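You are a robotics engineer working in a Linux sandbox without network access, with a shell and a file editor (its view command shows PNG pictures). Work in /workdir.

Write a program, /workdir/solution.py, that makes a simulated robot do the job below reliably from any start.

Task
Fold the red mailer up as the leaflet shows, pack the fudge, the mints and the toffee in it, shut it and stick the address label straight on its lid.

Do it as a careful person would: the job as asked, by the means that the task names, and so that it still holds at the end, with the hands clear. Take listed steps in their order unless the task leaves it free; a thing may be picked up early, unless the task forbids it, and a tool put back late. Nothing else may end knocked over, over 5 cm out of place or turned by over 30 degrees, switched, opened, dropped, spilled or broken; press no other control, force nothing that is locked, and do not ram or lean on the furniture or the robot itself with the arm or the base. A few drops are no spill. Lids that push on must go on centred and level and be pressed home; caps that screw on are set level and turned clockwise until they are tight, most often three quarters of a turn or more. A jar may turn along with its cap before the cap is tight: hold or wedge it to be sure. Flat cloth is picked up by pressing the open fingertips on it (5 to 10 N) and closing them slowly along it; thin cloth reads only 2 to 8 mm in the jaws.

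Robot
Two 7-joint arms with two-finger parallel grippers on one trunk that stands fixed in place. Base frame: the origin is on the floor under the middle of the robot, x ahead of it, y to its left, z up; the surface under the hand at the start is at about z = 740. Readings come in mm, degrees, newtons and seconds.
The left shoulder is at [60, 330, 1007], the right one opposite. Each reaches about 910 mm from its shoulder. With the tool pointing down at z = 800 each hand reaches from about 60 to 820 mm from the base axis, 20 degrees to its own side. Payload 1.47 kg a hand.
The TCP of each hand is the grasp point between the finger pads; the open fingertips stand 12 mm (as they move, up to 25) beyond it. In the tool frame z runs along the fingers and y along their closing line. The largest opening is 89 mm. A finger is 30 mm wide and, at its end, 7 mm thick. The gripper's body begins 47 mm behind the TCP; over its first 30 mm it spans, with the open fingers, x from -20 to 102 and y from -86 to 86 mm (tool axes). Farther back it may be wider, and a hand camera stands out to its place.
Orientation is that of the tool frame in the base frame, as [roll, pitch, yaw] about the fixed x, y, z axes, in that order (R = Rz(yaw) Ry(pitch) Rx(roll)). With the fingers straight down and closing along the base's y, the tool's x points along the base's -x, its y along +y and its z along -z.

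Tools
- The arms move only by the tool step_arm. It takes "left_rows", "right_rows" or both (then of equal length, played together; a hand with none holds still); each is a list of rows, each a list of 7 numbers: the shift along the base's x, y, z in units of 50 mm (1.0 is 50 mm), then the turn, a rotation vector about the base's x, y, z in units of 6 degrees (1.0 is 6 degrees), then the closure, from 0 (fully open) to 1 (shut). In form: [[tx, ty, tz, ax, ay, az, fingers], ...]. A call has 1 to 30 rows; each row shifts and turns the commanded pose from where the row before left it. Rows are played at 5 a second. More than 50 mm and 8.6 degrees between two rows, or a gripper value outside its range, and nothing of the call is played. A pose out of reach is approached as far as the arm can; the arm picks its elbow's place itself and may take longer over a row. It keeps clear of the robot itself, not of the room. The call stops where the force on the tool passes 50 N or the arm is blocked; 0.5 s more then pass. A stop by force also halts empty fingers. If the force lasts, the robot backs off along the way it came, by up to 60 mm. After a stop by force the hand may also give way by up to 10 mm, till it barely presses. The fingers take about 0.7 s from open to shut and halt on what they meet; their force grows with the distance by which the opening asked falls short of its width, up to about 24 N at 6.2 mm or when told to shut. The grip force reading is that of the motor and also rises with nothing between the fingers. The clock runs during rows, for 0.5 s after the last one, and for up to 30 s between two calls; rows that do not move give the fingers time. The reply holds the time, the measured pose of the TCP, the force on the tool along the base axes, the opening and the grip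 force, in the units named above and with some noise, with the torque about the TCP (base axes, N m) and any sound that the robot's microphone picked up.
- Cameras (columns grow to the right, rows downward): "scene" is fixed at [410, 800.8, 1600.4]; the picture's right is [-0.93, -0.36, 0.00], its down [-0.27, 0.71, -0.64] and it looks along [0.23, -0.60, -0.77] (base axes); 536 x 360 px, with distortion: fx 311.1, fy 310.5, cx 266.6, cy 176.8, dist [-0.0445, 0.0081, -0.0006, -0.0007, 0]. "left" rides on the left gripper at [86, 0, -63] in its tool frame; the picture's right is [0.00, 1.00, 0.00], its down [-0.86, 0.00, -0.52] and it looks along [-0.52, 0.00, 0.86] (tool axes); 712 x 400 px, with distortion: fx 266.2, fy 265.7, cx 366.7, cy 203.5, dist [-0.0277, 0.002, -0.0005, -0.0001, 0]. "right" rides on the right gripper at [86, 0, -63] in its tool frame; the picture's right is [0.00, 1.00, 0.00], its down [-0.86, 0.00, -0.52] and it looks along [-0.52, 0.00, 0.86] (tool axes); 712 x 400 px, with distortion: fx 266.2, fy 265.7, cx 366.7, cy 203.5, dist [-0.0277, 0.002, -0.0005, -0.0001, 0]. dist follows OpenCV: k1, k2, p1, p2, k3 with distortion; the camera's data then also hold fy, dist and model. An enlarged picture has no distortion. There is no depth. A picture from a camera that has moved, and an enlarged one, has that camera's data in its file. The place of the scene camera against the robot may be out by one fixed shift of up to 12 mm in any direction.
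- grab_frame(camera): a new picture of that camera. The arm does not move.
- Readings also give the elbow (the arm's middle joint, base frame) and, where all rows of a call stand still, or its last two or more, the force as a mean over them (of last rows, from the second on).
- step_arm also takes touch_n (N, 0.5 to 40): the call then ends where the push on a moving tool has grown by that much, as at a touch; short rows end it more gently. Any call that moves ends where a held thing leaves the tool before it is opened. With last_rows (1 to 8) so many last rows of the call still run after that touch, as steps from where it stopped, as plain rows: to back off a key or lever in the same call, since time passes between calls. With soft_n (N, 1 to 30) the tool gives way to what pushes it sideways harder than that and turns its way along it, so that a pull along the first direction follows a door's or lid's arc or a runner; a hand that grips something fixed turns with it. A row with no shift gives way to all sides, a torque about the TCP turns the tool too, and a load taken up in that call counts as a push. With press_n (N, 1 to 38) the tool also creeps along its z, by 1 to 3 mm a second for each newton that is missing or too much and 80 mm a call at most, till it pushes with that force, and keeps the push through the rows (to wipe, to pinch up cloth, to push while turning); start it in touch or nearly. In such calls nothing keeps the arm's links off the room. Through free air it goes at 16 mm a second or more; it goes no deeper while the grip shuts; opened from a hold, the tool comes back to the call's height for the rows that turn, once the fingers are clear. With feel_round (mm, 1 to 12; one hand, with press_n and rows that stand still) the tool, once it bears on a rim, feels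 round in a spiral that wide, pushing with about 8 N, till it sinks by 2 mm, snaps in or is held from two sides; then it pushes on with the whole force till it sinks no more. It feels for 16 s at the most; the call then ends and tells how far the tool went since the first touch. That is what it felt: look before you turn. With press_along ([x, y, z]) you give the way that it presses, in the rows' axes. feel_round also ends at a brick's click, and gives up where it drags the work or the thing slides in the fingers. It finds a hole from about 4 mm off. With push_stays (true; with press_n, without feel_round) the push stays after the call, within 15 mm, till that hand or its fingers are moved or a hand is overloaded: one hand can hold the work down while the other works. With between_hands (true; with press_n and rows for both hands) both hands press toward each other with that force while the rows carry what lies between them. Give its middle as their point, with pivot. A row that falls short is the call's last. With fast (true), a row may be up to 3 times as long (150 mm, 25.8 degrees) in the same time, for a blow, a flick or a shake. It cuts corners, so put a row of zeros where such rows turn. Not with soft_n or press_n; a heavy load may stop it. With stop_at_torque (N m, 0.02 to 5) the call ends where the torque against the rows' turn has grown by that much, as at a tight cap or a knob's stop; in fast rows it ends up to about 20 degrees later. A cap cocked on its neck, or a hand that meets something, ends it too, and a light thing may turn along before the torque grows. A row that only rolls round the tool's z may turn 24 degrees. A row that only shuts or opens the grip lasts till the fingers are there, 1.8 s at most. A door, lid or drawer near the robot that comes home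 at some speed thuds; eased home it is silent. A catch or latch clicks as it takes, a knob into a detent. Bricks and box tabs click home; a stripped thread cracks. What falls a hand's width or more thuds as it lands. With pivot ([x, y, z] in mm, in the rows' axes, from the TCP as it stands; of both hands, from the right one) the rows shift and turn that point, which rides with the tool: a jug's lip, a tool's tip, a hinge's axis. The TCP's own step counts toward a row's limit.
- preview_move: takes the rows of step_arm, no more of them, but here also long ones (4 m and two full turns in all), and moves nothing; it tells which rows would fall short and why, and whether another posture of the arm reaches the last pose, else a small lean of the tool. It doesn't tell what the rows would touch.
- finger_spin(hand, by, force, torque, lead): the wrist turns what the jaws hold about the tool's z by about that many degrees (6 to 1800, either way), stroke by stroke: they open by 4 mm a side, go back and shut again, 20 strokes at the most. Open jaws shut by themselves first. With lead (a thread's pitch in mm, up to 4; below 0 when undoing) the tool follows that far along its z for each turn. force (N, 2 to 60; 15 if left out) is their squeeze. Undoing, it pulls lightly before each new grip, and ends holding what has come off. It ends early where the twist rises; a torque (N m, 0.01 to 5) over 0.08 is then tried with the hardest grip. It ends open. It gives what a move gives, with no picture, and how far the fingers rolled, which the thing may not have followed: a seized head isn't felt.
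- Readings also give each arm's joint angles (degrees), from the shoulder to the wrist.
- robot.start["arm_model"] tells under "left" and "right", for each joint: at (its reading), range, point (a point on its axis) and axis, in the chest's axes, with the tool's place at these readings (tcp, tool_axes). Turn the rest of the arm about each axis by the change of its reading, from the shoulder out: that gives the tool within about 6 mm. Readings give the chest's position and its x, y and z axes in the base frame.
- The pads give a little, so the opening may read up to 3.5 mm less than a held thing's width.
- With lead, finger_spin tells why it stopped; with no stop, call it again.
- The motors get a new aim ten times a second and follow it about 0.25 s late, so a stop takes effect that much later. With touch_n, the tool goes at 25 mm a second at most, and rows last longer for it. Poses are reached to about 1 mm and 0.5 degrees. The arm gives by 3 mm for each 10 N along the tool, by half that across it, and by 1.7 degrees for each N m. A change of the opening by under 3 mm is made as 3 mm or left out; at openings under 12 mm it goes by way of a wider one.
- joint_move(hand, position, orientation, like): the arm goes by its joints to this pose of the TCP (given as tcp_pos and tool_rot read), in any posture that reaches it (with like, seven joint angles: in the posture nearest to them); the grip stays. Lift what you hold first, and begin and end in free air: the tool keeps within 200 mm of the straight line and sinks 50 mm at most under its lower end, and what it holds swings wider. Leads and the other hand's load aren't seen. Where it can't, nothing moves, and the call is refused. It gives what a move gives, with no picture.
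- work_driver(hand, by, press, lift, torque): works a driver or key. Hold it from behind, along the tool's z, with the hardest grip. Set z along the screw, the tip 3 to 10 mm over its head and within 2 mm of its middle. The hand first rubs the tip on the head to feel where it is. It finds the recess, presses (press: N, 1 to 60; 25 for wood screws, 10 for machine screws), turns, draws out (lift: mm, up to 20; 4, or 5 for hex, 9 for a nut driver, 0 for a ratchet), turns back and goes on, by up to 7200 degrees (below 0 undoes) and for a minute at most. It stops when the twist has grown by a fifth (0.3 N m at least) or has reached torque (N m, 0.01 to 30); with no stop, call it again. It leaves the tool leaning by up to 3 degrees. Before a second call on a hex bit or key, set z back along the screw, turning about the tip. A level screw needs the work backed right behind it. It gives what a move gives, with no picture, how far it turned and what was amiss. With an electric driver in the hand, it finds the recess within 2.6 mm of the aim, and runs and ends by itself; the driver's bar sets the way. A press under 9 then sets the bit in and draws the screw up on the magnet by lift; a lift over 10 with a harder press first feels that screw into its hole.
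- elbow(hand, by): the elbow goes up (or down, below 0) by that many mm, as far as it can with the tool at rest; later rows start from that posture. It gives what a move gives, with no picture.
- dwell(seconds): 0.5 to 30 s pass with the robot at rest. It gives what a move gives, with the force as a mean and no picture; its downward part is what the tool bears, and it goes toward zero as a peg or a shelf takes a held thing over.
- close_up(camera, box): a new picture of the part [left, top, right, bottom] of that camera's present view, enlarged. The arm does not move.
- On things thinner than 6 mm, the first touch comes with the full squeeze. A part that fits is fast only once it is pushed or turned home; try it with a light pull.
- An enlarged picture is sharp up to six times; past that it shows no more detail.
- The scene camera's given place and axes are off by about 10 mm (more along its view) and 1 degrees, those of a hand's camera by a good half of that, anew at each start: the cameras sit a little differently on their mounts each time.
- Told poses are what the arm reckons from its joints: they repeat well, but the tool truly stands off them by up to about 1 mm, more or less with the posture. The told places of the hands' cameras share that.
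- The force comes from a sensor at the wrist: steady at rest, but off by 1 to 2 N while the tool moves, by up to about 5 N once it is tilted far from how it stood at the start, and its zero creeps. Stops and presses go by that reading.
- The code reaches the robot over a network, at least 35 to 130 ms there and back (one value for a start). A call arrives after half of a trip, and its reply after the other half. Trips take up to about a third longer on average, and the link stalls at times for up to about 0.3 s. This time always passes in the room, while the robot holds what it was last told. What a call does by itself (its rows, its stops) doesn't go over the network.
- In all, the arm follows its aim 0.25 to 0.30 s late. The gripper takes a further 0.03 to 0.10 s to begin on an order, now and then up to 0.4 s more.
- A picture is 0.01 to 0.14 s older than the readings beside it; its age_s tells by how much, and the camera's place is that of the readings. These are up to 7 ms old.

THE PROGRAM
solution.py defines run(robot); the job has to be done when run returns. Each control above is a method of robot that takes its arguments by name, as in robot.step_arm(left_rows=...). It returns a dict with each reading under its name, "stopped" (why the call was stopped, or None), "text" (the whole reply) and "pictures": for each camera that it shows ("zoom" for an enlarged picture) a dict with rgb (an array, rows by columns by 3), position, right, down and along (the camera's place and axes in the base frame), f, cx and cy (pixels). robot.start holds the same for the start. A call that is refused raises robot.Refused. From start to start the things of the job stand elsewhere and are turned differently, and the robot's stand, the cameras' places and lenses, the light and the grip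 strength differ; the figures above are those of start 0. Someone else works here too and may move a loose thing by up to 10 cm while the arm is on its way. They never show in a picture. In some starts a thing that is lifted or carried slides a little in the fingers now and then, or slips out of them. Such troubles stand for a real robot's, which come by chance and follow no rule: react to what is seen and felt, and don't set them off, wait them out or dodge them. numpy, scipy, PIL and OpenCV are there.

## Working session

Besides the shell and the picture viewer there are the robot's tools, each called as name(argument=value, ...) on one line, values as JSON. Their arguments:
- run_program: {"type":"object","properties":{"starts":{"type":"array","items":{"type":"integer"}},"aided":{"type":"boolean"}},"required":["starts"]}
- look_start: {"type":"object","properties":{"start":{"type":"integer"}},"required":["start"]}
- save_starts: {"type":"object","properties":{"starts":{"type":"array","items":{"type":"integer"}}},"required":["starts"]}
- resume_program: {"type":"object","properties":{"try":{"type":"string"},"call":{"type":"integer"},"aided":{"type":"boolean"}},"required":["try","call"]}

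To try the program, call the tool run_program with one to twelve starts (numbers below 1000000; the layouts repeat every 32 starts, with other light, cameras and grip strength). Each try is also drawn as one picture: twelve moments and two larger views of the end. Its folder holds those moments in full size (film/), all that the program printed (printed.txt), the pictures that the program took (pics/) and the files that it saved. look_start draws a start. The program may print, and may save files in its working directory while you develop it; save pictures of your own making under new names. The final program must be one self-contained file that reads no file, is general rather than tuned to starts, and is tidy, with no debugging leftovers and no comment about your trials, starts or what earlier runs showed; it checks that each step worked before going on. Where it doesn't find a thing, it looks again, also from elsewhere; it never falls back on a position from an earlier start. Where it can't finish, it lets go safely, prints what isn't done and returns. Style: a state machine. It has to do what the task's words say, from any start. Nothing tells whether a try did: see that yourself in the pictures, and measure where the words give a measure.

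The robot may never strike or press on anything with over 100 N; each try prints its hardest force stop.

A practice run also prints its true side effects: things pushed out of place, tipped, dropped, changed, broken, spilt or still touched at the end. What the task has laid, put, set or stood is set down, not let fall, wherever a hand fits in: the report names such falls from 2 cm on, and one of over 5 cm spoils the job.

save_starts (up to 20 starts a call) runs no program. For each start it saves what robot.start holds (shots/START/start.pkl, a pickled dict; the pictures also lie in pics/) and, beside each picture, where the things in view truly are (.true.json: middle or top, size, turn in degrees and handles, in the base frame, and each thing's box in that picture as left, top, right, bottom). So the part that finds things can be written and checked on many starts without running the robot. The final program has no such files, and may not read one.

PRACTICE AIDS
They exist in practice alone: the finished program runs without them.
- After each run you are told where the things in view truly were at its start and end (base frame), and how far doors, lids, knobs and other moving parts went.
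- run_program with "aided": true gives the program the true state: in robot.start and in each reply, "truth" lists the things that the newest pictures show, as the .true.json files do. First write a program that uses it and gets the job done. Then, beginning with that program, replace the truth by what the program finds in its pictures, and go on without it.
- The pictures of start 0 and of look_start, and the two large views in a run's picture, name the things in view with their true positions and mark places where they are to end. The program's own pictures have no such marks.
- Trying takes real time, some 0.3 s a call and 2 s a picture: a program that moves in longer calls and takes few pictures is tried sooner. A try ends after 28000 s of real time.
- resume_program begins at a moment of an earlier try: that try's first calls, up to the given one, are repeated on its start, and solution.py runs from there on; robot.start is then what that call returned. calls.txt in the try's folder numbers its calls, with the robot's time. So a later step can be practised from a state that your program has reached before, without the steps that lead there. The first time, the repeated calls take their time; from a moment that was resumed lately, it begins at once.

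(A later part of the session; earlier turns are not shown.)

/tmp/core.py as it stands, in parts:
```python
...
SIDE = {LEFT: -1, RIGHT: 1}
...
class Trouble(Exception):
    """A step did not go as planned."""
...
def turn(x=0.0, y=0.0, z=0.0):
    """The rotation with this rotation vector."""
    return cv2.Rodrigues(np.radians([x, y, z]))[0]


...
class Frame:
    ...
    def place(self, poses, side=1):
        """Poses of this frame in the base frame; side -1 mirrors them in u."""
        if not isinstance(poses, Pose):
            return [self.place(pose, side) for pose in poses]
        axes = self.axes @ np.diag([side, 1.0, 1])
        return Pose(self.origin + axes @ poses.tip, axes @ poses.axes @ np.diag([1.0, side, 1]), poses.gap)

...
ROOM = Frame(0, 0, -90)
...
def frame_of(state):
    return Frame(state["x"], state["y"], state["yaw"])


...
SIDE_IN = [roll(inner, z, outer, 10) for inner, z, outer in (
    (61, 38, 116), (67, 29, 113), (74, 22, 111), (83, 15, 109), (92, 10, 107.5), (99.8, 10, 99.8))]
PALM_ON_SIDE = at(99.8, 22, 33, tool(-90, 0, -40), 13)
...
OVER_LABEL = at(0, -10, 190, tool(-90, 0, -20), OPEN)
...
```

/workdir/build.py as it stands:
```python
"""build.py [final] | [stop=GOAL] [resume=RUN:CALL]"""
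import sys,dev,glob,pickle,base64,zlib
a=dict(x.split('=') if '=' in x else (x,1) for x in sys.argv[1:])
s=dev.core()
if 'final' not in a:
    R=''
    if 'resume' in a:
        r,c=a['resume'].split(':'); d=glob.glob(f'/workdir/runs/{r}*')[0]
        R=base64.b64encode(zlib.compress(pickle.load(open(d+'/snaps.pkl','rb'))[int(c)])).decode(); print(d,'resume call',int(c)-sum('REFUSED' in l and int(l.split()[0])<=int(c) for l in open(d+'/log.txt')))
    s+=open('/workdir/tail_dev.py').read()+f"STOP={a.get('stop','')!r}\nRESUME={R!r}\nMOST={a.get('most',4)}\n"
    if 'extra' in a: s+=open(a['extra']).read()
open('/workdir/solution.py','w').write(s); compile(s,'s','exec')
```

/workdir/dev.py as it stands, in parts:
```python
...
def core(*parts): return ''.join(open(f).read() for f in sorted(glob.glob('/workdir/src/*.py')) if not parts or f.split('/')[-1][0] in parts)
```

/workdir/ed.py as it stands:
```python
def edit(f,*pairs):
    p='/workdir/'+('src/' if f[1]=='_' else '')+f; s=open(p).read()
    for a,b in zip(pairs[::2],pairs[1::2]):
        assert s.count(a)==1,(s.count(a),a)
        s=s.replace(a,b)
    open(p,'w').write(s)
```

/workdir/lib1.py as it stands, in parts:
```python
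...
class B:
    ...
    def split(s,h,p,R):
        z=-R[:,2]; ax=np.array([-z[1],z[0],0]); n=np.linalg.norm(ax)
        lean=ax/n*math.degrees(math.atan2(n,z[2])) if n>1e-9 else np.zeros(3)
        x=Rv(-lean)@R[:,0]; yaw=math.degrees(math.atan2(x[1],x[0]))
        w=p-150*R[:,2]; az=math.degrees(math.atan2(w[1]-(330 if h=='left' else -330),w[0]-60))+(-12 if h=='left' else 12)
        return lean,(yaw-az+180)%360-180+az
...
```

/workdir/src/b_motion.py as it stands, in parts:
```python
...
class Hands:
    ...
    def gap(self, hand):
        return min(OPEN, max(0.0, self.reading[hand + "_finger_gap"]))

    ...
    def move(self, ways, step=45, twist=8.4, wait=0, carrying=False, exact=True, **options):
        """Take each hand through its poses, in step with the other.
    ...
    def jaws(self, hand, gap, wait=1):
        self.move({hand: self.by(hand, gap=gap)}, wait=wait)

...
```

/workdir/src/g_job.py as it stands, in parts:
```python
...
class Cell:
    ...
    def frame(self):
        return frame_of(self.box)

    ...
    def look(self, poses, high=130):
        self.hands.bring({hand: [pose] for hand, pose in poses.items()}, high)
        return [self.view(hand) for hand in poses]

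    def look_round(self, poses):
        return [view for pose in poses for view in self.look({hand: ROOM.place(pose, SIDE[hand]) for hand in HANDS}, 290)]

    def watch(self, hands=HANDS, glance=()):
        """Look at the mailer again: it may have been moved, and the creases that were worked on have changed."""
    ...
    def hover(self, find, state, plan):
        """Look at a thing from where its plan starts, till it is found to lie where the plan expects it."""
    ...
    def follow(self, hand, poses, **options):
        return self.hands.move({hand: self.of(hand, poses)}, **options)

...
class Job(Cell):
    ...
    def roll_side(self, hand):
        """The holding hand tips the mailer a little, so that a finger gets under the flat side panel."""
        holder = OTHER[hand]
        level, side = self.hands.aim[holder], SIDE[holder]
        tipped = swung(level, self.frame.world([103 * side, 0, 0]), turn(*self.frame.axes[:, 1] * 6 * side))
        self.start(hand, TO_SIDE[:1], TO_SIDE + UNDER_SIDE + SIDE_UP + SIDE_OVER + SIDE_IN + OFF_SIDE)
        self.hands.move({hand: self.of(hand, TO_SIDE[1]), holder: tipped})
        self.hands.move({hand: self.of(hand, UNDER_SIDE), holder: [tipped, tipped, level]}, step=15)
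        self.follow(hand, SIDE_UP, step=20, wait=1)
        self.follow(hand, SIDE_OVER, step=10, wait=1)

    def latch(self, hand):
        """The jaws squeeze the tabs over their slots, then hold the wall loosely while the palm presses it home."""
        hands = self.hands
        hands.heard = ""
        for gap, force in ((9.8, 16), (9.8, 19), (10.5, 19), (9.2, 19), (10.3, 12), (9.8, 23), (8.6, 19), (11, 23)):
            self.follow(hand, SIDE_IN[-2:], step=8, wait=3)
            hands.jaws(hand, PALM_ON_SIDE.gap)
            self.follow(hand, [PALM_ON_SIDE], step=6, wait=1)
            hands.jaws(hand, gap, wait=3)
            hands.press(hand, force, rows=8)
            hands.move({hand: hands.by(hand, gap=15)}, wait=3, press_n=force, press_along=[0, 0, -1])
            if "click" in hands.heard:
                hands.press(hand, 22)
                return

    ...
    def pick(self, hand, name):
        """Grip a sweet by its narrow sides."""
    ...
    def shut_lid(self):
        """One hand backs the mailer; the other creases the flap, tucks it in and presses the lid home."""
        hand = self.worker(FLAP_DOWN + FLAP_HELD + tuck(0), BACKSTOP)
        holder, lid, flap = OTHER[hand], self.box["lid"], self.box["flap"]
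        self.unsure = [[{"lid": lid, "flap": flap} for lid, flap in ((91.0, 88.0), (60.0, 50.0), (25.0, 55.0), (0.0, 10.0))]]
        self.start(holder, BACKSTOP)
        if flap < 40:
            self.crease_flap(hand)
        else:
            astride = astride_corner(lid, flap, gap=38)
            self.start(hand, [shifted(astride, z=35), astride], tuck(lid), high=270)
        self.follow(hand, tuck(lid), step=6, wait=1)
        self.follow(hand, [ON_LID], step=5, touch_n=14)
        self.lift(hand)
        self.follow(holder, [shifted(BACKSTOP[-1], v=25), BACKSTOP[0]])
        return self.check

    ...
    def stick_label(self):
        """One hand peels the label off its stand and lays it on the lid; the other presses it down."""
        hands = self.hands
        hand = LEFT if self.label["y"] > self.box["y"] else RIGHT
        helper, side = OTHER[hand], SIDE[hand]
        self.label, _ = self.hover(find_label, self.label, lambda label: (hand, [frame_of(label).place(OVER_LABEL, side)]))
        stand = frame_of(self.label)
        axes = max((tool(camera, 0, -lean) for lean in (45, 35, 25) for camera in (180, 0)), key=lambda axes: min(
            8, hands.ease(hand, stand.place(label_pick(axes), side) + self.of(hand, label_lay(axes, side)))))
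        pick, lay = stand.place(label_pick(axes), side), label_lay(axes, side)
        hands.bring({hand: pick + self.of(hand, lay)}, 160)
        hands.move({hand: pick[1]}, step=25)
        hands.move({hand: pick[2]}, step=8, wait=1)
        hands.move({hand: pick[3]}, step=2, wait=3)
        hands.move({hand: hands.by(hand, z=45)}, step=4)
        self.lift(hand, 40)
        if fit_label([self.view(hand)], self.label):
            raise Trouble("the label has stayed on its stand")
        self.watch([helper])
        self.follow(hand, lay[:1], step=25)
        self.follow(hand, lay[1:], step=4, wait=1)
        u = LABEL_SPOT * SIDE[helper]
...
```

```bash
cd /workdir && cat src/e_paths.py src/f_plan.py
```

```text
# ------------------------------------------------------------------ hand paths, in the mailer's frame

SURVEY = [at(230, 380, 340, tool(-90, 0, -10), OPEN), at(230, 450, 320, tool(180), OPEN),
          at(200, 520, 300, tool(90), OPEN)]
SEARCH = [at(330, 600, 330, tool(-90, 0, -25), OPEN), at(380, 430, 340, tool(90), OPEN)]
REST = at(280, 400, 320, tool(0), OPEN)
WATCH = at(190, 0, 210, tool(0, 20), OPEN)
WATCH_HIGH = at(210, 0, 290, tool(0, 25), OPEN)
OVERHANG = -70.0
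DRAGGER = at(90, 0, 10, tool(0, 8))
FINGER = np.array([[i * x, j * y, z] for x, y, z in [(15, 6.5, 0), (15, 6.5, -25), (9, 13, -8.5), (9, 13, -25)]
                   for i in (1, -1) for j in (1, -1)])


def against(point, normal, axes):
    """Shut fingers that just touch the card whose middle plane has this point and outward normal."""
    normal = np.array(normal, float)
    return Pose(point + normal * (CARD / 2 - (FINGER @ axes.T @ normal).min()), axes, 0.0)


def seesaw(edge, tilt):
    """Open fingers astride the table's edge; tilting them down on the overhang lifts the lid."""
    return swung(at(40, edge + 7, 0, tool(180), OPEN), np.array([0, edge - 8, 0]), turn(x=tilt))


LIFTER = tool(90, 45)
UNDER_LID = [at(150, 215, 170, LIFTER), at(120, 222, 108, LIFTER), at(70, 222, 62, LIFTER)]
LID_ARC = [at(70, v, z, LIFTER) for v, z in
           ((196, 114), (156, 142), (108, 157), (68, 160), (34, 155), (8, 148), (-17, 138))]
BESIDE_LID = at(175, 196, 114, LIFTER)
ON_SIDE_PANEL = [at(190, 0, 70, tool(-90, 25)), at(190, 0, 10, tool(-90, 25))]
ON_FLOOR = [at(u, v, z, tool(-90, 15, -10)) for u, v, z in ((60, -15, 90), (45, -5, 20), (45, 21, 11))]


def on_wall(end, angle, radius):
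    """The point of the outer face of the front (end -1) or back (end 1) wall, folded by this angle."""
    return np.array([0, end * (59 + radius * cosd(angle) + 1.4 * sind(angle)),
                     1.4 + radius * sind(angle) - 1.4 * cosd(angle)])


def overfold(end, angle, radius=50):
    """Fingertips on a wall that is folded past upright; beyond 160 degrees they go straight down."""
    u, behind, camera = (40, 13.5, 90) if end > 0 else (45, 5, 0)
    tip = on_wall(end, min(angle, 160), radius) + [u, end * behind, 1 - 0.85 * max(0, angle - 160)]
    return Pose(tip, tool(camera), 0.0)


def overfold_angle(end, tip):
    """How far a wall is folded when the fingertips on it are here."""
    return 180 - math.degrees(math.atan2(tip[2] - 3.9, 59 - end * tip[1] + (13.5 if end > 0 else 5)))


BACK_WALL_DOWN = LID_ARC + [at(40, 47, 46, tool(90))]
BACK_WALL_FREE = [overfold(1, angle, 54) for angle in (150, 135, 120, 105)] + [
    at(u, v, z, tool(90)) for u, v, z in ((60, 110, 60), (120, 125, 130), (200, 110, 150))]


def on_front(angle, radius, past, squeeze):
    """Shut fingers that reach `past` beyond a point of the front wall; they straighten as the wall rises."""
    lean, camera = ramp(angle, [65, 100], [25, 0]), ramp(angle, [70, 120], [90, 0])
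    along, ahead = np.array([0, -sind(lean), cosd(lean)]), np.array([0, cosd(lean), sind(lean)])
    thickness = 15 * sind(camera) + 6.5 * cosd(camera)
    return Pose(on_wall(-1, angle, radius) + [45, 0, 0] - past * along - (thickness - squeeze) * ahead,
                tool(camera, 0, -lean), 0.0)


TO_FRONT = [shifted(on_front(0, 58, 15, -10), 30, -15, 100), on_front(0, 58, 15, -10)]
SCOOP = [on_front(angle, 58, 15, ramp(angle, [0, 4, 25, 45], [4, 7, 7, 4]))
         for angle in (0, 4, 8, 12, 20, 30, 40, 50, 60)]
FRONT_WALL_UP = [on_front(angle, ramp(angle, [65, 110], [43, 50]), 0, 0) for angle in range(70, 131, 10)]
FRONT_WALL_FREE = [overfold(-1, angle) for angle in (150, 135, 120, 105, 90)] + [
    at(45, -90, 60, tool(0)), at(90, -90, 120, tool(0))]
ASTRIDE_FRONT = [at(80, -63, 110, tool(0, 20), 36), at(50, -61, 21, tool(0, 20), 36)]
GRIP_FRONT = at(50, -59, 20, tool(0, 20))


def on_ear(end, angle):
    """Shut fingers behind the front (end -1) or back (end 1) ear, folded by this angle."""
    if end > 0:
        axes = tool(-90, ramp(angle, [40, 90, 130, 170], [52, 32, 16, 8]),
                    ramp(angle, [60, 100, 170], [-10, -15, -23]))
        radius, z = ramp(angle, [0, 60, 120], [42, 36, 34]), ramp(angle, [40, 110], [13, 15])
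    else:
        axes, radius, z = tool(-90, ramp(angle, [60, 130], [20, 10])), 36, 12
    c, s = cosd(angle), sind(angle)
    return against([99.8 + radius * c, end * (60 - radius * s), z], [s, end * c, 0], axes)


def ear_fold(end):
    """The way to an ear, its fold far past square so that it stays square, and the way off it."""
    first, last = on_ear(end, -55 if end > 0 else -62), on_ear(end, 80)
    approach = [shifted(first, 45, 5, 110), shifted(first, 20, 5, 15)] if end > 0 else [shifted(first, 20, 0, 75)]
    return (approach + [first], [on_ear(end, angle) for angle in (*range(-30, 170, 15), 176)],
            [on_ear(end, angle) for angle in (160, 140, 120, 100, 80)]
            + [shifted(last, 25, 0, 10), shifted(last, 45, -30 if end > 0 else 0, 85)])


def wing_fold():
    """The same for a wing of the upright lid."""
    def on_wing(angle):
        return shifted(on_ear(1, angle), -8.3, -1, 105)

    first, last = on_wing(-35), on_wing(75)
    return ([shifted(first, 45, 5, 20), first],
            [on_wing(angle) for angle in (*range(-20, 170, 15), 176)],
            [on_wing(angle) for angle in (160, 140, 120, 100, 75)] + [shifted(last, 25), shifted(last, 60, -20, 20)])


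BEHIND_LID = [at(u, v, z, tool(-90, 45)) for u, v, z in ((190, 120, 135), (85, 120, 115), (85, 63, 115))]


def under_side(angle):
    """Shut fingers under the far end of a side panel that is raised by this angle."""
    c, s = cosd(angle), sind(angle)
    below = ramp(angle, [45, 90], [9, 12])
    return at(103.2 + 106 * c + below * s, -15, 1.4 + 106 * s - below * c, tool(-90, ramp(angle, [45, 90], [45, 8])))


def roll(inner, z, outer=None, lean=6):
    """Open fingers astride a side wall, with their faces at these u."""
    outer = outer or inner + 62
    return at((inner + outer) / 2, lean - 18, z, tool(-90, 0, -lean), outer - inner)


def side_again(outer):
    """A side wall that has sprung back half curled is taken between the jaws and stood up again."""
    astride = at(84, -12, 50, tool(-90, 10, -6), 52)
    way = [swung(astride, np.array([103.2, 0, 1.4]), turn(y=lean)) for lean in np.linspace(min(45, 90 - outer), 0, 5)]
    return [shifted(way[0], *(-55 * way[0].axes[:, 2]))] + way


TO_SIDE = [shifted(under_side(10), 50, 0, 50), shifted(under_side(10), 35, 0, -1)]
UNDER_SIDE = [shifted(under_side(10), z=-1), under_side(15), under_side(25)]
SIDE_UP = [under_side(angle) for angle in (35, 45, 55, 65, 75, 85, 90)] + [roll(112, 106)]
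SIDE_OVER = [roll(u, z) for u, z in ((100, 105), (85, 101), (72, 92), (62, 80), (57, 66), (56, 50))]
SIDE_IN = [roll(inner, z, outer, 10) for inner, z, outer in (
    (61, 38, 116), (67, 29, 113), (74, 22, 111), (83, 15, 109), (92, 10, 107.5), (99.8, 10, 99.8))]
PALM_ON_SIDE = at(99.8, 22, 33, tool(-90, 0, -40), 13)
OFF_SIDE = [shifted(PALM_ON_SIDE, gap=26), shifted(PALM_ON_SIDE, 0, -42, 47, 26),
            at(110, -40, 130, tool(-90, 0, -10), 26)]

PACKER = tool(-90, 0, -10)
BESIDE_BOX = at(220, -25, 100, PACKER)
ABOVE_SWEETS = 15.0
OVER_BOX = at(0, -10, 120, PACKER, 70)
SPREAD = [at(0, 3, ABOVE_SWEETS + z, PACKER, gap) for z, gap in (
    (70, 0), (15, 0), (0.5, 0), (0.5, 14), (0.5, 30), (0.5, 45), (0.5, 58), (0.5, 50))]
ASTRIDE_FLAP = [at(35, 59, 255, tool(0, 20), 50), at(10, 59, 183, tool(0, 20), 50)]
BACKSTOP = [at(u, v, z, tool(90, 42, 25), 50) for u, v, z in ((190, 100, 120), (50, 100, 45), (10, 79, 36))]


def flap_crease(lid):
    return np.array([0, 59 - 114.3 * sind(lid), 59.7 + 114.3 * cosd(lid)])


def kink(lid, flap, down=2):
    """The pinched flap, turned about its crease."""
    rotation = turn(x=lid + flap)
    return Pose(flap_crease(lid) + rotation @ [10, 0, 9] - [0, 0, down], rotation @ tool(0, 20), 0.0)


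def on_flap(flap):
    """Shut fingers on the edge of the upright lid's flap."""
    return Pose(flap_crease(0) + turn(x=flap) @ [0, CARD / 2, 51.4] + [0, 4.4, -0.9], tool(90, 10), 0.0)


def astride_corner(lid, flap, lean=0.0, gap=44):
    """Open fingers over the flap's crease: one bends the flap in while the other pushes the lid down."""
    radius = (gap * cosd(lid - lean) - CARD / 2 * (1 - cosd(flap))) / sind(flap)
    front = flap_crease(lid) + turn(x=lid + flap) @ [0, CARD / 2, radius]
    return Pose(front + turn(x=lean) @ [0, gap / 2, 0], tool(0, 0, -lean), gap)


def tuck(lid):
    """From this angle of the lid on, the flap is led down behind the front wall."""
    return [astride_corner(*setting) for setting in (
        (15, 92, 0), (30, 100, 4), (45, 110, 8), (55, 118, 12), (63, 118, 12), (70, 110, 12), (79, 101, 12))
        if setting[0] > min(lid, 50)] + [at(0, -55, 74, tool(0), 60)]


KINK = [kink(-3, 12), kink(-6, 24), kink(-6, 36), kink(0, 18, 0)]
FLAP_DOWN = [shifted(on_flap(10), z=20)] + [on_flap(flap) for flap in (10, 20, 30, 45, 60, 75, 85)]
FLAP_HELD = [shifted(astride_corner(3, 82), v=-15, gap=0), astride_corner(3, 82)]
ON_LID = at(0, -55, 52, tool(0), 60)
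LID_TOP, LABEL_SPOT = 59.5, 20.0
OVER_LABEL = at(0, -10, 190, tool(-90, 0, -20), OPEN)
SMOOTHER = tool(90, 25, 10)


def label_pick(axes):
    """In the label's frame: the open jaws go round its free end and shut so that it bends at its first fold."""
    fold = np.array([0, -15.3, LABEL_HEIGHT])
    pinch = fold + 15 * np.array([0, -cosd(45), sind(45)])
    return [at(0, -75, 130, axes, 26), at(0, -65, LABEL_HEIGHT + 0.5, axes, 26),
            at(0, -33, LABEL_HEIGHT + 0.5, axes, 26), Pose(pinch, axes, 0.0)]


def label_lay(axes, side):
    """The hanging label meets the lid with its far end and is laid down towards the front."""
    return [at(LABEL_SPOT * side, v, LID_TOP + z, axes) for v, z in
            ((-7, 90), (-7, 64), (-13, 52), (-22, 38), (-29, 24), (-33, 14))]


# ------------------------------------------------------------------ room on the table

def hand_points(gap):
    """Points on the outside of fingers, gripper, camera and wrist, in the tool's axes from the fingertips."""
    half, reach, gaps = gap / 2, finger_reach(gap), [0, 30, 60, OPEN]
    knuckle = np.array([13, half + 15, -44])
    elbow = np.array([13, ramp(gap, gaps, [54, 67, 80, 89]), ramp(gap, gaps, [-43, -50, -60, -72]) - reach])
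    both = [(15, half, 0), (15, half + 7, 0), (9, half + 13, -10), knuckle, (knuckle + elbow) / 2, elbow,
            (31, 52, -75), (31, 52, -140)] + [(x, y, z) for x, y in ((48, 20), (20, 48)) for z in (-190, -250, -310)]
    one = [(-60, 21, -105), (-60, 21, -150), (75, 20, -90), (100, 20, -88), (116, 20, -118)]
    points = np.array(both + [(-x, y, z) for x, y, z in both] + one, float)
    return np.vstack([points, points * [1, -1, 1]])


def swept(poses):
    """Points on the hand all along its way."""
    return np.vstack([pose.tip + hand_points(pose.gap) @ pose.axes.T for pose in densely(poses, 20, 10)])


class Obstacle:
    """A thing with a convex footprint, which may lean away from the robot."""

    def __init__(self, corners, height, lean=0.0):
        self.corners, self.height, self.lean = cv2.convexHull(np.float32(corners))[:, 0], height, lean
        sides = np.roll(self.corners, -1, 0) - self.corners
        self.normals = sides[:, ::-1] * [1, -1] / np.linalg.norm(sides, axis=1)[:, None]

    def distances(self, points):
        z = points[..., 2] - TABLE
        flat = points[..., :2] - self.lean * z[..., None] * [1, 0]
        return np.maximum((flat @ self.normals.T - (self.corners * self.normals).sum(1)).max(-1), z - self.height)


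def block(state, size):
    return Obstacle(block_faces(state, size)[0].rim[:, :2], size[2])


def room(points, obstacles):
    """How far the points keep from the obstacles."""
    return min((float(obstacle.distances(points).min()) for obstacle in obstacles), default=999.0)


def pinch(clearance, enough=25):
    """A cost that grows as the clearance gets scarce."""
    return max(0.0, enough - clearance) ** 2


def square(x, y):
    return Frame(x, y, -90)


def part_way(a, b, share):
    return Frame(a.x + (b.x - a.x) * share, a.y + (b.y - a.y) * share, a.yaw + wrap(b.yaw - a.yaw) * share)


def frames_along(route, step=15, twist=4):
    frames = [route[0]]
    for a, b in zip(route, route[1:]):
        shift, angle = a.offset(b)
        count = math.ceil(max(shift / step, angle / twist))
        frames += [part_way(a, b, k / count) for k in range(1, count + 1)]
    return frames


def mailer_swept(state, route):
    """Points on the mailer all along its way over the table."""
    rim = frame_of(state).local(np.vstack([face.rim[::3] for face in mailer_faces(state)]))
    return np.vstack([frame.world(rim) for frame in frames_along(route)])


def joined(*ways):
    return [pose for way in ways for pose in way]


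# What one hand sweeps at the table's edge, and what either hand sweeps later on, in the mailer's frame.
LID_WORK = swept([WATCH] + UNDER_LID + LID_ARC[:1] + [BESIDE_LID] + BACK_WALL_DOWN + BACK_WALL_FREE)
BOX_WORK = np.vstack([swept([WATCH] + way) for way in (
    joined(*ear_fold(1), *ear_fold(-1), BEHIND_LID), TO_SIDE + UNDER_SIDE + SIDE_UP, joined(*wing_fold()))])


def work_points(frame, points, hands=HANDS):
    return np.vstack([frame.world(points * [SIDE[hand], 1, 1]) for hand in hands])


def work_places(edge, fixed):
    """Where the walls are raised, with the front wall over the table's edge, and where the rest is done."""
    flat = np.vstack([face.rim[::2] for face in mailer_faces({"x": 0, "y": 0, "yaw": 0})]) - [0, 0, TABLE]
    lateral = np.arange(-110, 111, 10.0)

    def first_cost(frame):
        lid = max(room(work_points(frame, LID_WORK, [hand]), fixed) for hand in HANDS)
        return pinch(room(frame.world(flat), fixed)) + pinch(lid) + (frame.y / 8) ** 2

    first = min((square(edge[0] + edge[1] * y - OVERHANG, y) for y in lateral), key=first_cost)

    def second_cost(frame):
        cramped = pinch(frame.x - abs(frame.y), 415) / 16 + (frame.y / 10) ** 2 + pinch(frame.x - first.x, 12) / 2
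        return pinch(room(work_points(frame, BOX_WORK), fixed)) + cramped + frame.offset(first)[0] / 10

    depths = np.arange(first.x, max(first.x + 13, 480), 12)
    return first, min((square(x, y) for x in depths for y in lateral), key=second_cost)


def drag_route(state, goal, edge, fixed, loose):
    """Shift, turn, shift: the way of the mailer that keeps best off the other things and on the table."""
    start = frame_of(state)
    angle = start.offset(goal)[1]
    routes = [[start, goal]] * (angle <= 45) + [
        [start, Frame(*(spot - Frame(0, 0, start.yaw).world([0, 40, 0]))[:2], start.yaw),
         Frame(*(spot - Frame(0, 0, goal.yaw).world([0, 40, 0]))[:2], goal.yaw), goal]
        for spot in [start.world([0, 40, 0])] + [np.array([edge[0] + x, y, 0]) for x in range(120, 281, 40)
                                                 for y in range(-160, 161, 40)]]

    def cost(route):
        points = mailer_swept(state, route)
        nearest = min(frame.world([(0, -10, 0), (0, 55, 0)])[:, 0].min() for frame in frames_along(route))
        return (3 * pinch(room(points, fixed)) + sum(60 * (room(points, [thing]) < 8) for thing in loose)
                + pinch(nearest - edge[0], 55) + pinch(points[:, 0].min(), 170)
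                + sum(a.offset(b)[0] for a, b in zip(route, route[1:])) / 5)

    return min(routes, key=cost)


def stretch(state):
    """How far a thing lies from the nearer shoulder."""
    return math.hypot(state["x"] - 60, abs(state["y"]) - 330)


def slide_way(state, goal):
    """Shut fingers on top of a sweet take it along."""
    axes = tool(math.copysign(90, state["y"]), -ramp(stretch(state), [600, 830], [0, 35]))
    return [Pose(np.array([spot["x"], spot["y"], TABLE + z]), axes, 0.0)
            for spot, z in ((state, 110), (state, 22), (goal, 22), (goal, 110))]


def grasps(state, size):
    """The ways to take a sweet by its narrow sides, from either end."""
    return [Frame(state["x"], state["y"], state["yaw"] + quarter).place(
        [at(0, 0, z, PACKER, size[1] + 22) for z in (120, 30, 5.5)]) for quarter in (-90, 90)]


def parking_place(state, size, busy, others, tall, edge):
    """The nearest place to slide a sweet to where it is clear of the busy points and can be gripped."""
    busy, rim = busy[busy[:, 2] < TABLE + size[2] + 20], outline([(size[0] / 2, -size[1] / 2), size[:2] / 2])
    rim = frame_of(state).world(np.c_[rim, np.zeros(len(rim))])
    least = min(5, room(rim, others + tall))

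    def cost(goal):
        shift = np.array([goal["x"] - state["x"], goal["y"] - state["y"], 0])
        path = np.vstack([rim + shift * t for t in np.linspace(0, 1, 8)])
        return (3 * pinch(room(path, others + tall), least) + pinch(room(busy, [block(goal, size)]), 18)
                + pinch(max(room(swept(way), others + tall) for way in grasps(goal, size)), 15)
                + pinch(room(swept(slide_way(state, goal)), tall), 10) + np.linalg.norm(shift) / 10
                + pinch(goal["x"] - edge[0], 50) + pinch(530 - abs(goal["y"]), 0) + pinch(620 - stretch(goal), 0))

    return min(({**state, "x": state["x"] + far * cosd(way), "y": state["y"] + far * sind(way)}
                for far in (25, 50, 80, 110, 150, 200, 250) for way in range(0, 360, 30)), key=cost)
```

```bash
cd /workdir && cat > /tmp/e1.py <<'EOF'
from ed import edit
edit('g_job.py',
'''        return [view for pose in poses for view in self.look({hand: ROOM.place(pose, SIDE[hand]) for hand in HANDS}, 290)]
''','''        return [view for pose in poses
                for view in self.look({hand: ROOM.place(pose, SIDE[hand]) for hand in HANDS}, 290)]
''',
'''        self.unsure = [[{"lid": lid, "flap": flap} for lid, flap in ((91.0, 88.0), (60.0, 50.0), (25.0, 55.0), (0.0, 10.0))]]
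''','''        self.unsure = [[dict(zip(("lid", "flap"), angles)) for angles in ((91, 88), (60, 50), (25, 55), (0, 10))]]
''',
'''        self.label, _ = self.hover(find_label, self.label, lambda label: (hand, [frame_of(label).place(OVER_LABEL, side)]))
''','''        self.label, _ = self.hover(find_label, self.label,
                                   lambda label: (hand, [frame_of(label).place(OVER_LABEL, side)]))
''',
'''turn(*self.frame.axes[:, 1] * 6 * side))''','''turn(*self.frame.axes[:, 1] * 8 * side))''',
'''            self.follow(hand, SIDE_IN[-2:], step=8, wait=3)
            hands.jaws(hand, PALM_ON_SIDE.gap)
''','''            self.follow(hand, SIDE_IN[-2:], step=8, wait=3)
            if hands.gap(hand) < 6:
                return
            hands.jaws(hand, PALM_ON_SIDE.gap)
''')
EOF
PYTHONPATH=.:$PYTHONPATH python3 /tmp/e1.py; d=$(ls -d runs/063*9 | head -1); ls -d runs/063*; for d in runs/063*; do grep -h "latch" $d/log.txt | grep -o "g[0-9.]*" | head -1; done; grep -n "stick_label" $(ls -d runs/063* | head -1)/log.txt | cut -c1-200
```

```text
runs/063_start10
runs/063_start12
runs/063_start13
runs/063_start14
runs/063_start17
runs/063_start18
runs/063_start28
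runs/063_start4
runs/063_start6
runs/063_start9
g20.0
g9.4
g16.8
g9.2
g21.2
g21.1
g9.2
g21.2
g9.2
g9.2
357:357 782s step_ stick_label:1702 hover:1171 bring:323 |r [261. -25. 319.] F[0. 0. 0.] g88.7
358:358 788s joint stick_label:1702 hover:1171 bring:324 repose:334 |r [261. -24. 320.] F[ 1. -0.  0.] g88.7
359:359 790s step_ stick_label:1702 hover:1171 bring:327 |r [146. 234. 190.] F[-1.  1.  0.] g88.7
360:360 790s grab_ stick_label:1702 hover:1172 view:1132 right
361:361 795s step_ stick_label:1707 bring:327 |r [144. 170. 130.] F[-1.  1.  0.] g25.6
362:362 796s step_ stick_label:1708 |r [144. 179.  70.] F[-1.  1. -0.] g25.6
363:363 798s step_ stick_label:1709 |r [146. 211.  71.] F[-2.  1.  0.] g25.6
364:364 800s step_ stick_label:1710 |r [146. 217.  83.] F[-0. -3.  4.] g0.4
365:365 803s step_ stick_label:1711 |r [146. 218. 126.] F[-2.  1. -0.] g0.4
366:366 804s step_ stick_label:1712 lift:1215 |r [146. 218. 167.] F[-1.  1.  0.] g0.4
367:367 804s grab_ stick_label:1713 view:1132 right
368:368 805s step_ stick_label:1715 watch:1147 look:1135 bring:327 |l [-190.   -0.  210.] F[ 0. -0. -1.] g88.7
369:369 805s grab_ stick_label:1715 watch:1147 look:1136 view:1132 left
370:370 808s step_ stick_label:1716 |r [ 20.  -7. 150.] F[-1.  1. -0.] g0.4
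371:371 814s step_ stick_label:1717 |r [ 20. -32.  74.] F[-1.  2. -0.] g0.4
372:372 818s step_ stick_label:1719 start:1210 bring:327 |l [-60.  40. 130.] F[ 0. -0. -1.] g0.0
373:373 819s step_ stick_label:1719 start:1212 |l [20. 26. 80.] F[-0.  0. -0.] g0.0
374:374 821s step_ stick_label:1720 |l [20. 25. 65.] F[-0. -1.  1.] g0.0 q[140 -75 -95 120 -62 57 70]
375:375 822s step_ stick_label:1721 |r [ 20. -31.  76.] F[-1.  1. -0.] g14.0
376:376 824s step_ stick_label:1722 |r [ 20. -72. 107.] F[-1.  1. -0.] g14.0
377:377 828s step_ stick_label:1723 |r [170. -72. 185.] F[ 0. -0.  1.] g14.0
378:378 828s step_ stick_label:1725 |l [20. 30. 72.] F[ 0. -0. -1.] g0.0
379:379 830s step_ stick_label:1726 |l [19. 30. 65.] F[-1. -0.  1.] g0.0 q[140 -75 -96 119 -62 57 69]
380:380 830s step_ stick_label:1727 lift:1215 |l [19. 30. 77.] F[-0. -0. -1.] g0.0
381:381 831s step_ stick_label:1725 |l [20. -0. 71.] F[-0. -0. -1.] g0.0
382:382 833s step_ stick_label:1726 |l [20. -1. 64.] F[-0. -1.  1.] g0.0 q[138 -73 -95 124 -62 55 73]
383:383 834s step_ stick_label:1727 lift:1215 |l [20. -1. 76.] F[-0. -0. -0.] g0.0
384:384 834s step_ stick_label:1725 |l [ 20. -30.  71.] F[-0. -0. -1.] g0.0
385:385 836s step_ stick_label:1726 |l [ 20. -30.  63.] F[-0. -0.  1.] g0.0 q[136 -73 -95 130 -63 52 75]
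386:386 837s step_ stick_label:1727 lift:1215 |l [ 20. -30.  74.] F[-0. -0. -1.] g0.0
```

```bash
cd /workdir && cat > /tmp/e2.py <<'EOF'
from ed import edit
edit('g_job.py',
'''        hands.move({hand: pick[1]}, step=25)
        hands.move({hand: pick[2]}, step=8, wait=1)
''','''        if hands.move({hand: pick[1:3]}, step=5, wait=1, touch_n=6):
            raise Trouble("a finger has met the label's stand")
''')
EOF
PYTHONPATH=.:$PYTHONPATH python3 /tmp/e2.py
cat > unused.py <<'EOF'
import ast,re,dev
s=dev.core(); t=ast.parse(s)
names=set()
for n in ast.walk(t):
    if isinstance(n,(ast.FunctionDef,ast.ClassDef)): names.add(n.name)
    if isinstance(n,ast.Name) and isinstance(n.ctx,ast.Store): names.add(n.id)
    if isinstance(n,ast.Attribute) and isinstance(n.ctx,ast.Store): names.add(n.attr)
    if isinstance(n,ast.arg): names.add(n.arg)
print([x for x in sorted(names) if len(re.findall(r'\b'+x+r'\b',s))<2])
for f in ast.walk(t):
    if isinstance(f,ast.FunctionDef):
        st={n.id for n in ast.walk(f) if isinstance(n,ast.Name) and isinstance(n.ctx,ast.Store)}|{a.arg for a in f.args.args}
        ld={n.id for n in ast.walk(f) if isinstance(n,ast.Name) and isinstance(n.ctx,ast.Load)}
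        u=st-ld-{'_','self'}
        if u: print(f.name,u)
print([(i+1,len(l)) for i,l in enumerate(s.split('\n')) if len(l)>120])
EOF
python3 unused.py; for d in runs/06[23]*; do grep -h "latch" $d/log.txt | awk '{print $5}' | sort | uniq | head -1; done | sort | uniq -c; python3 - <<'EOF'
import glob,re
for d in sorted(glob.glob('/workdir/runs/06[23]*')):
    L=[l for l in open(d+'/log.txt') if 'latch:' in l]
    if not L: continue
    first=re.search(r'latch:\d+',L[0]).group(0)
    print(d[-12:],[re.search(r' g([\d.]+)',l).group(1) for l in L if first+' ' in l])
EOF
```

```text
['__call__']
[]
      8 latch:1535
     10 latch:1544
s/062_start1 ['21.6', '23.8', '9.4']
/062_start14 ['19.5', '23.1', '9.2']
/062_start15 ['9.4', '22.2']
s/062_start2 ['9.6', '22.3']
/062_start26 ['9.2', '9.2', '21.1']
/062_start28 ['16.0', '9.2', '9.2', '9.2', '9.2', '22.8', '9.2']
/062_start30 ['9.7', '9.2', '9.2', '9.2', '23.1', '9.2']
s/062_start5 ['20.5', '20.9']
/063_start10 ['20.0', '9.2', '23.6', '9.2']
/063_start12 ['9.4', '23.0', '9.4']
/063_start13 ['16.8', '9.2', '19.2']
/063_start14 ['9.2', '23.1', '9.2']
/063_start17 ['21.2', '22.9', '9.2']
/063_start18 ['21.1', '23.6', '9.3']
/063_start28 ['9.2', '23.2', '9.2']
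s/063_start4 ['21.2', '21.6', '9.2']
s/063_start6 ['9.2', '22.9', '9.2']
s/063_start9 ['9.2', '3.1', '3.1', '3.1', '3.1', '3.1', '3.1', '3.1', '3.1', '22.1']
```

```bash
cd /workdir && python3 build.py most=5 && timeout 500 python3 dry.py 0 3 2>&1 | tail -4
```

```text
The mailer is packed, shut and labelled.
0 calls 245 clock 676 reposes 25 B 462 0 {} 10s
The mailer is packed, shut and labelled.
3 calls 251 clock 680 reposes 22 B 513 40 {'pack:rroom': 3} 11s
```

run_program(starts=[32,35,39,40,43,48,51,52], aided=true)

```text
start 32: the program ran to its end; ended at 791 s after 359 calls; force stops 0; side effects: none; picture: runs/064_start32/film.png
truly, at the start (base frame, mm): red mailer middle [525.0, 89.0, 741.0], turned -85.0 degrees; fudge middle [572.0, 452.0, 749.0], turned 178.0 degrees; red mailer inside top [529.0, 90.0, 743.0], turned -85.0 degrees; mints middle [502.0, 538.0, 749.0], turned -22.0 degrees; toffee middle [504.0, -200.0, 749.0], turned -159.0 degrees; address label middle [749.0, -229.0, 810.0], turned -56.0 degrees; red mailer left inner wall middle [506.0, 285.0, 741.0], turned to 0.0 degrees (shut 90.0, open 0.0); red mailer right front ear middle [450.0, -44.0, 741.0], turned to -0.0 degrees (shut 90.0, open 0.0); red mailer left wall top middle [509.0, 253.0, 741.0], turned to 0.0 degrees (shut 90.0, open 0.0); red mailer left front ear middle [426.0, 207.0, 741.0], turned to -0.0 degrees (shut 90.0, open 0.0); red mailer right wall top middle [540.0, -75.0, 741.0], turned to 0.0 degrees (shut 90.0, open 0.0); red mailer left outer wall middle [512.0, 221.0, 741.0], turned to -0.0 degrees (shut 90.0, open 0.0); red mailer right outer wall middle [537.0, -43.0, 741.0], turned to -0.0 degrees (shut 90.0, open 0.0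); red mailer right inner wall middle [543.0, -106.0, 741.0], turned to 0.0 degrees (shut 90.0, open 0.0); red mailer front wall middle [437.0, 81.0, 741.0], turned to 0.0 degrees (shut 90.0, open 0.0); red mailer left back ear middle [599.0, 223.0, 741.0], turned to 0.0 degrees (shut 90.0, open 0.0)
truly, at the end (base frame, mm): address label middle [448.0, -25.0, 799.0], turned -92.0 degrees; red mailer right wall top middle [454.0, -104.0, 800.0], turned to 89.2 degrees (shut 90.0, open 0.0); red mailer left wall top middle [460.0, 97.0, 800.0], turned to 87.1 degrees (shut 90.0, open 0.0); red mailer right outer wall middle [453.0, -107.0, 771.0], turned to 89.5 degrees (shut 90.0, open 0.0); red mailer right lid wing middle [454.0, -95.0, 776.0], turned to 89.9 degrees (shut 90.0, open 0.0); red mailer left outer wall middle [460.0, 100.0, 771.0], turned to 89.5 degrees (shut 90.0, open 0.0); red mailer right inner wall middle [454.0, -100.0, 771.0], turned to 90.1 degrees (shut 90.0, open 0.0); red mailer left lid wing middle [460.0, 88.0, 776.0], turned to 90.0 degrees (shut 90.0, open 0.0); red mailer left inner wall middle [460.0, 93.0, 771.0], turned to 92.2 degrees (shut 90.0, open 0.0); red mailer lid middle [457.0, -3.0, 797.0], turned to 91.5 degrees (shut 90.0, open 0.0); red mailer front wall middle [397.0, -2.0, 770.0], turned to 89.3 degrees (shut 90.0, open 0.0); red mailer tuck flap middle [400.0, -2.0, 769.0], turned to 88.0 degrees (shut 90.0, open 0.0); red mailer back wall middle [515.0, -5.0, 771.0], turned to 90.8 degrees (shut 90.0, open 0.0)
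truly, parts that move: red mailer left inner wall turns from 90 (shut) to 0 (open) degrees: 0 at the start, -0.1 to 108.2 on the way, 92.2 at the end; red mailer right front ear turns from 90 (shut) to 0 (open) degrees: -0 at the start, -75.4 to 172 on the way, 89.5 at the end; red mailer left wall top turns from 90 (shut) to 0 (open) degrees: 0 at the start, 0 to 88.5 on the way, 87.1 at the end; red mailer left front ear turns from 90 (shut) to 0 (open) degrees: -0 at the start, -75.4 to 172 on the way, 89.5 at the end; red mailer right wall top turns from 90 (shut) to 0 (open) degrees: 0 at the start, -0.5 to 97.3 on the way, 89.2 at the end; red mailer left outer wall turns from 90 (shut) to 0 (open) degrees: -0 at the start, -0 to 90.5 on the way, 89.5 at the end; red mailer right outer wall turns from 90 (shut) to 0 (open) degrees: -0 at the start, -0.2 to 90.4 on the way, 89.5 at the end; red mailer right inner wall turns from 90 (shut) to 0 (open) degrees: 0 at the start, 0 to 109.8 on the way, 90.1 at the end
0 0s survey
9 10s clear_table
19 30s clear_table
19 30s place_blank
     met[99, 99, 99, 99] (453,1,-90) err(-1,1,0)
49 70s lift_lid
     met[92] (452,0,-91) err(-1,0,0) back=43/44
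63 111s crease_back
     met[97] (443,1,-88) err(1,1,0) back=85/85 Lbe=-15/-15 Rbe=-14/-15
78 148s crease_front
     met[96] (435,1,-90) err(1,1,-0) front=84/84 Lfe=-35/-35 Rfe=-36/-35
97 198s fold_ears
     met[81, 95] (464,0,-90) err(0,0,-0) Rfe=90/90 Rbe=89/88
123 262s fold_ears
     met[95] (464,-1,-90) err(0,-0,-0) Lfe=90/90 Lbe=90/90
146 324s fold_side
     met[94] (466,-1,-90) err(1,-0,-0) front=89/90 Louter=90/90 Ltop=86/87 Linner=94/92
179 397s fold_side
     met[91] (466,-1,-91) err(1,1,0) Router=90/90 Rtop=86/89 Rinner=94/90
213 471s pack
     met[96] (465,-2,-91) err(0,1,0)
232 512s pack
     met[97] (465,-1,-91) err(-0,0,0)
256 557s pack
     met[96] (465,-1,-91) err(0,0,0)
274 592s fold_wing
     met[92] (467,-1,-91) err(-1,1,0) back=90/90 Rwing=76/90
290 634s fold_wing
     met[90] (468,-1,-91) err(0,1,0) Lwing=76/90
306 674s shut_lid
     met[95] (458,-2,-92) err(-0,-0,0) lid=90/91 flap=88/88
326 724s stick_label
     met[98] (458,-4,-92) err(1,-1,0)
355 784s check_label
     met[93] (456,-3,-92) err(-1,-0,0)
The mailer is packed, shut and labelled.
end 359 791.0

start 35: the program ran to its end; ended at 810 s after 348 calls; force stops 0; side effects: none; picture: runs/064_start35/film.png
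truly, at the start (base frame, mm): red mailer middle [542.0, 93.0, 741.0], turned -84.0 degrees; fudge middle [764.0, 316.0, 749.0], turned 36.0 degrees; red mailer inside top [546.0, 93.0, 743.0], turned -84.0 degrees; mints middle [511.0, 415.0, 749.0], turned 114.0 degrees; toffee middle [857.0, -85.0, 749.0], turned -29.0 degrees; address label middle [682.0, -317.0, 810.0], turned -108.0 degrees; red mailer left inner wall middle [522.0, 289.0, 741.0], turned to 0.0 degrees (shut 90.0, open 0.0); red mailer left wall top middle [525.0, 257.0, 741.0], turned to 0.0 degrees (shut 90.0, open 0.0); red mailer left front ear middle [443.0, 210.0, 741.0], turned to -0.0 degrees (shut 90.0, open 0.0); red mailer left outer wall middle [528.0, 225.0, 741.0], turned to -0.0 degrees (shut 90.0, open 0.0); red mailer right front ear middle [468.0, -41.0, 741.0], turned to -0.0 degrees (shut 90.0, open 0.0); red mailer right inner wall middle [561.0, -103.0, 741.0], turned to 0.0 degrees (shut 90.0, open 0.0); red mailer right wall top middle [558.0, -71.0, 741.0], turned to 0.0 degrees (shut 90.0, open 0.0); red mailer left back ear middle [615.0, 227.0, 741.0], turned to 0.0 degrees (shut 90.0, open 0.0); red mailer right outer wall middle [555.0, -39.0, 741.0], turned to -0.0 degrees (shut 90.0, open 0.0); red mailer front wall middle [454.0, 84.0, 741.0], turned to 0.0 degrees (shut 90.0, open 0.0)
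truly, at the end (base frame, mm): address label middle [511.0, 17.0, 799.0], turned -88.0 degrees; red mailer left wall top middle [506.0, 139.0, 800.0], turned to 89.1 degrees (shut 90.0, open 0.0); red mailer left outer wall middle [506.0, 143.0, 771.0], turned to 89.5 degrees (shut 90.0, open 0.0); red mailer left lid wing middle [507.0, 131.0, 776.0], turned to 90.2 degrees (shut 90.0, open 0.0); red mailer left inner wall middle [506.0, 135.0, 771.0], turned to 90.2 degrees (shut 90.0, open 0.0); red mailer right wall top middle [513.0, -61.0, 800.0], turned to 89.3 degrees (shut 90.0, open 0.0); red mailer lid middle [510.0, 39.0, 797.0], turned to 91.5 degrees (shut 90.0, open 0.0); red mailer right outer wall middle [513.0, -64.0, 771.0], turned to 89.5 degrees (shut 90.0, open 0.0); red mailer right lid wing middle [513.0, -53.0, 776.0], turned to 90.2 degrees (shut 90.0, open 0.0); red mailer front wall middle [450.0, 37.0, 770.0], turned to 89.3 degrees (shut 90.0, open 0.0); red mailer right inner wall middle [513.0, -57.0, 771.0], turned to 90.0 degrees (shut 90.0, open 0.0); red mailer back wall middle [568.0, 41.0, 771.0], turned to 90.8 degrees (shut 90.0, open 0.0); label stand middle [690.0, -320.0, 775.0], turned -108.0 degrees
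truly, parts that move: red mailer left inner wall turns from 90 (shut) to 0 (open) degrees: 0 at the start, 0 to 103 on the way, 90.2 at the end; red mailer left wall top turns from 90 (shut) to 0 (open) degrees: 0 at the start, -0.6 to 89.4 on the way, 89.1 at the end; red mailer left front ear turns from 90 (shut) to 0 (open) degrees: -0 at the start, -74.1 to 172 on the way, 89.5 at the end; red mailer left outer wall turns from 90 (shut) to 0 (open) degrees: -0 at the start, -0.1 to 90.5 on the way, 89.5 at the end; red mailer right front ear turns from 90 (shut) to 0 (open) degrees: -0 at the start, -74.1 to 172 on the way, 89.5 at the end; red mailer right inner wall turns from 90 (shut) to 0 (open) degrees: 0 at the start, 0 to 110.1 on the way, 90 at the end; red mailer right wall top turns from 90 (shut) to 0 (open) degrees: 0 at the start, 0 to 96.6 on the way, 89.3 at the end; red mailer left back ear turns from 90 (shut) to 0 (open) degrees: 0 at the start, -45.3 to 167 on the way, 89.5 at the end
0 0s survey
9 10s clear_table
9 10s place_blank
     met[99, 99, 100] (504,3,-89) err(-0,-0,0)
30 45s lift_lid
     met[92] (502,3,-88) err(-0,-1,0) back=43/44 lid=1/9
44 86s crease_back
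     met[98] (495,3,-90) err(1,-0,-0) back=88/88 lid=1/1 Lbe=-23/-23 Rbe=-23/-23
60 127s crease_front
     met[96] (485,3,-88) err(-0,-0,0) front=84/85 Lfe=-35/-35 Rfe=-35/-35
79 179s fold_ears
     met[82, 96] (512,40,-90) err(-1,-1,0) Rfe=90/90 Rbe=89/90
105 248s fold_ears
     met[94] (513,41,-90) err(-0,-0,0) Lfe=90/91 Lbe=90/87
128 310s fold_side
     met[90] (513,41,-89) err(-0,-0,1) front=89/90 Louter=90/90 Ltop=86/89 Linner=94/90
156 375s fold_side
     met[92] (517,41,-88) err(0,0,1) Router=90/90 Rtop=86/90 Rinner=94/90
191 453s pack
     met[95] (516,41,-88) err(-1,0,1)
210 494s pack
222 516s pack
     met[94] (516,41,-88) err(-1,-1,1)
246 564s pack
     met[93] (516,41,-88) err(-1,-1,1)
263 599s fold_wing
     met[92] (519,40,-88) err(-1,-1,0) Rwing=90/90
279 643s fold_wing
     met[91] (522,40,-88) err(-0,-1,0) Lwing=93/90
295 685s shut_lid
     met[96] (512,39,-87) err(0,-1,1) lid=90/91 flap=75/88
315 740s stick_label
     met[98] (511,38,-88) err(2,-1,0)
344 803s check_label
     met[84] (509,39,-88) err(0,-0,0)
The mailer is packed, shut and labelled.
end 348 810.3

start 39: the program ran to its end; ended at 930 s after 423 calls; force stops 0; side effects: none; picture: runs/064_start39/film.png
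truly, at the start (base frame, mm): red mailer middle [635.0, -140.0, 741.0], turned 26.0 degrees; fudge middle [434.0, 257.0, 749.0], turned 39.0 degrees; red mailer inside top [633.0, -137.0, 743.0], turned 26.0 degrees; mints middle [633.0, 243.0, 749.0], turned 46.0 degrees; toffee middle [441.0, -362.0, 749.0], turned -107.0 degrees; address label middle [586.0, -366.0, 810.0], turned -121.0 degrees; red mailer tuck flap middle [523.0, 91.0, 741.0], turned to -0.0 degrees (shut 90.0, open 0.0); red mailer left lid wing middle [456.0, -32.0, 741.0], turned to 0.0 degrees (shut 90.0, open 0.0); red mailer lid middle [559.0, 17.0, 741.0], turned to -0.0 degrees (shut 90.0, open 0.0); red mailer left back ear middle [483.0, -117.0, 741.0], turned to 0.0 degrees (shut 90.0, open 0.0); red mailer back wall middle [596.0, -61.0, 741.0], turned to -0.0 degrees (shut 90.0, open 0.0); red mailer right lid wing middle [660.0, 67.0, 741.0], turned to 0.0 degrees (shut 90.0, open 0.0); red mailer left inner wall middle [458.0, -226.0, 741.0], turned to 0.0 degrees (shut 90.0, open 0.0); red mailer left wall top middle [486.0, -212.0, 741.0], turned to 0.0 degrees (shut 90.0, open 0.0); red mailer right back ear middle [710.0, -7.0, 741.0], turned to 0.0 degrees (shut 90.0, open 0.0); red mailer left outer wall middle [515.0, -198.0, 741.0], turned to -0.0 degrees (shut 90.0, open 0.0)
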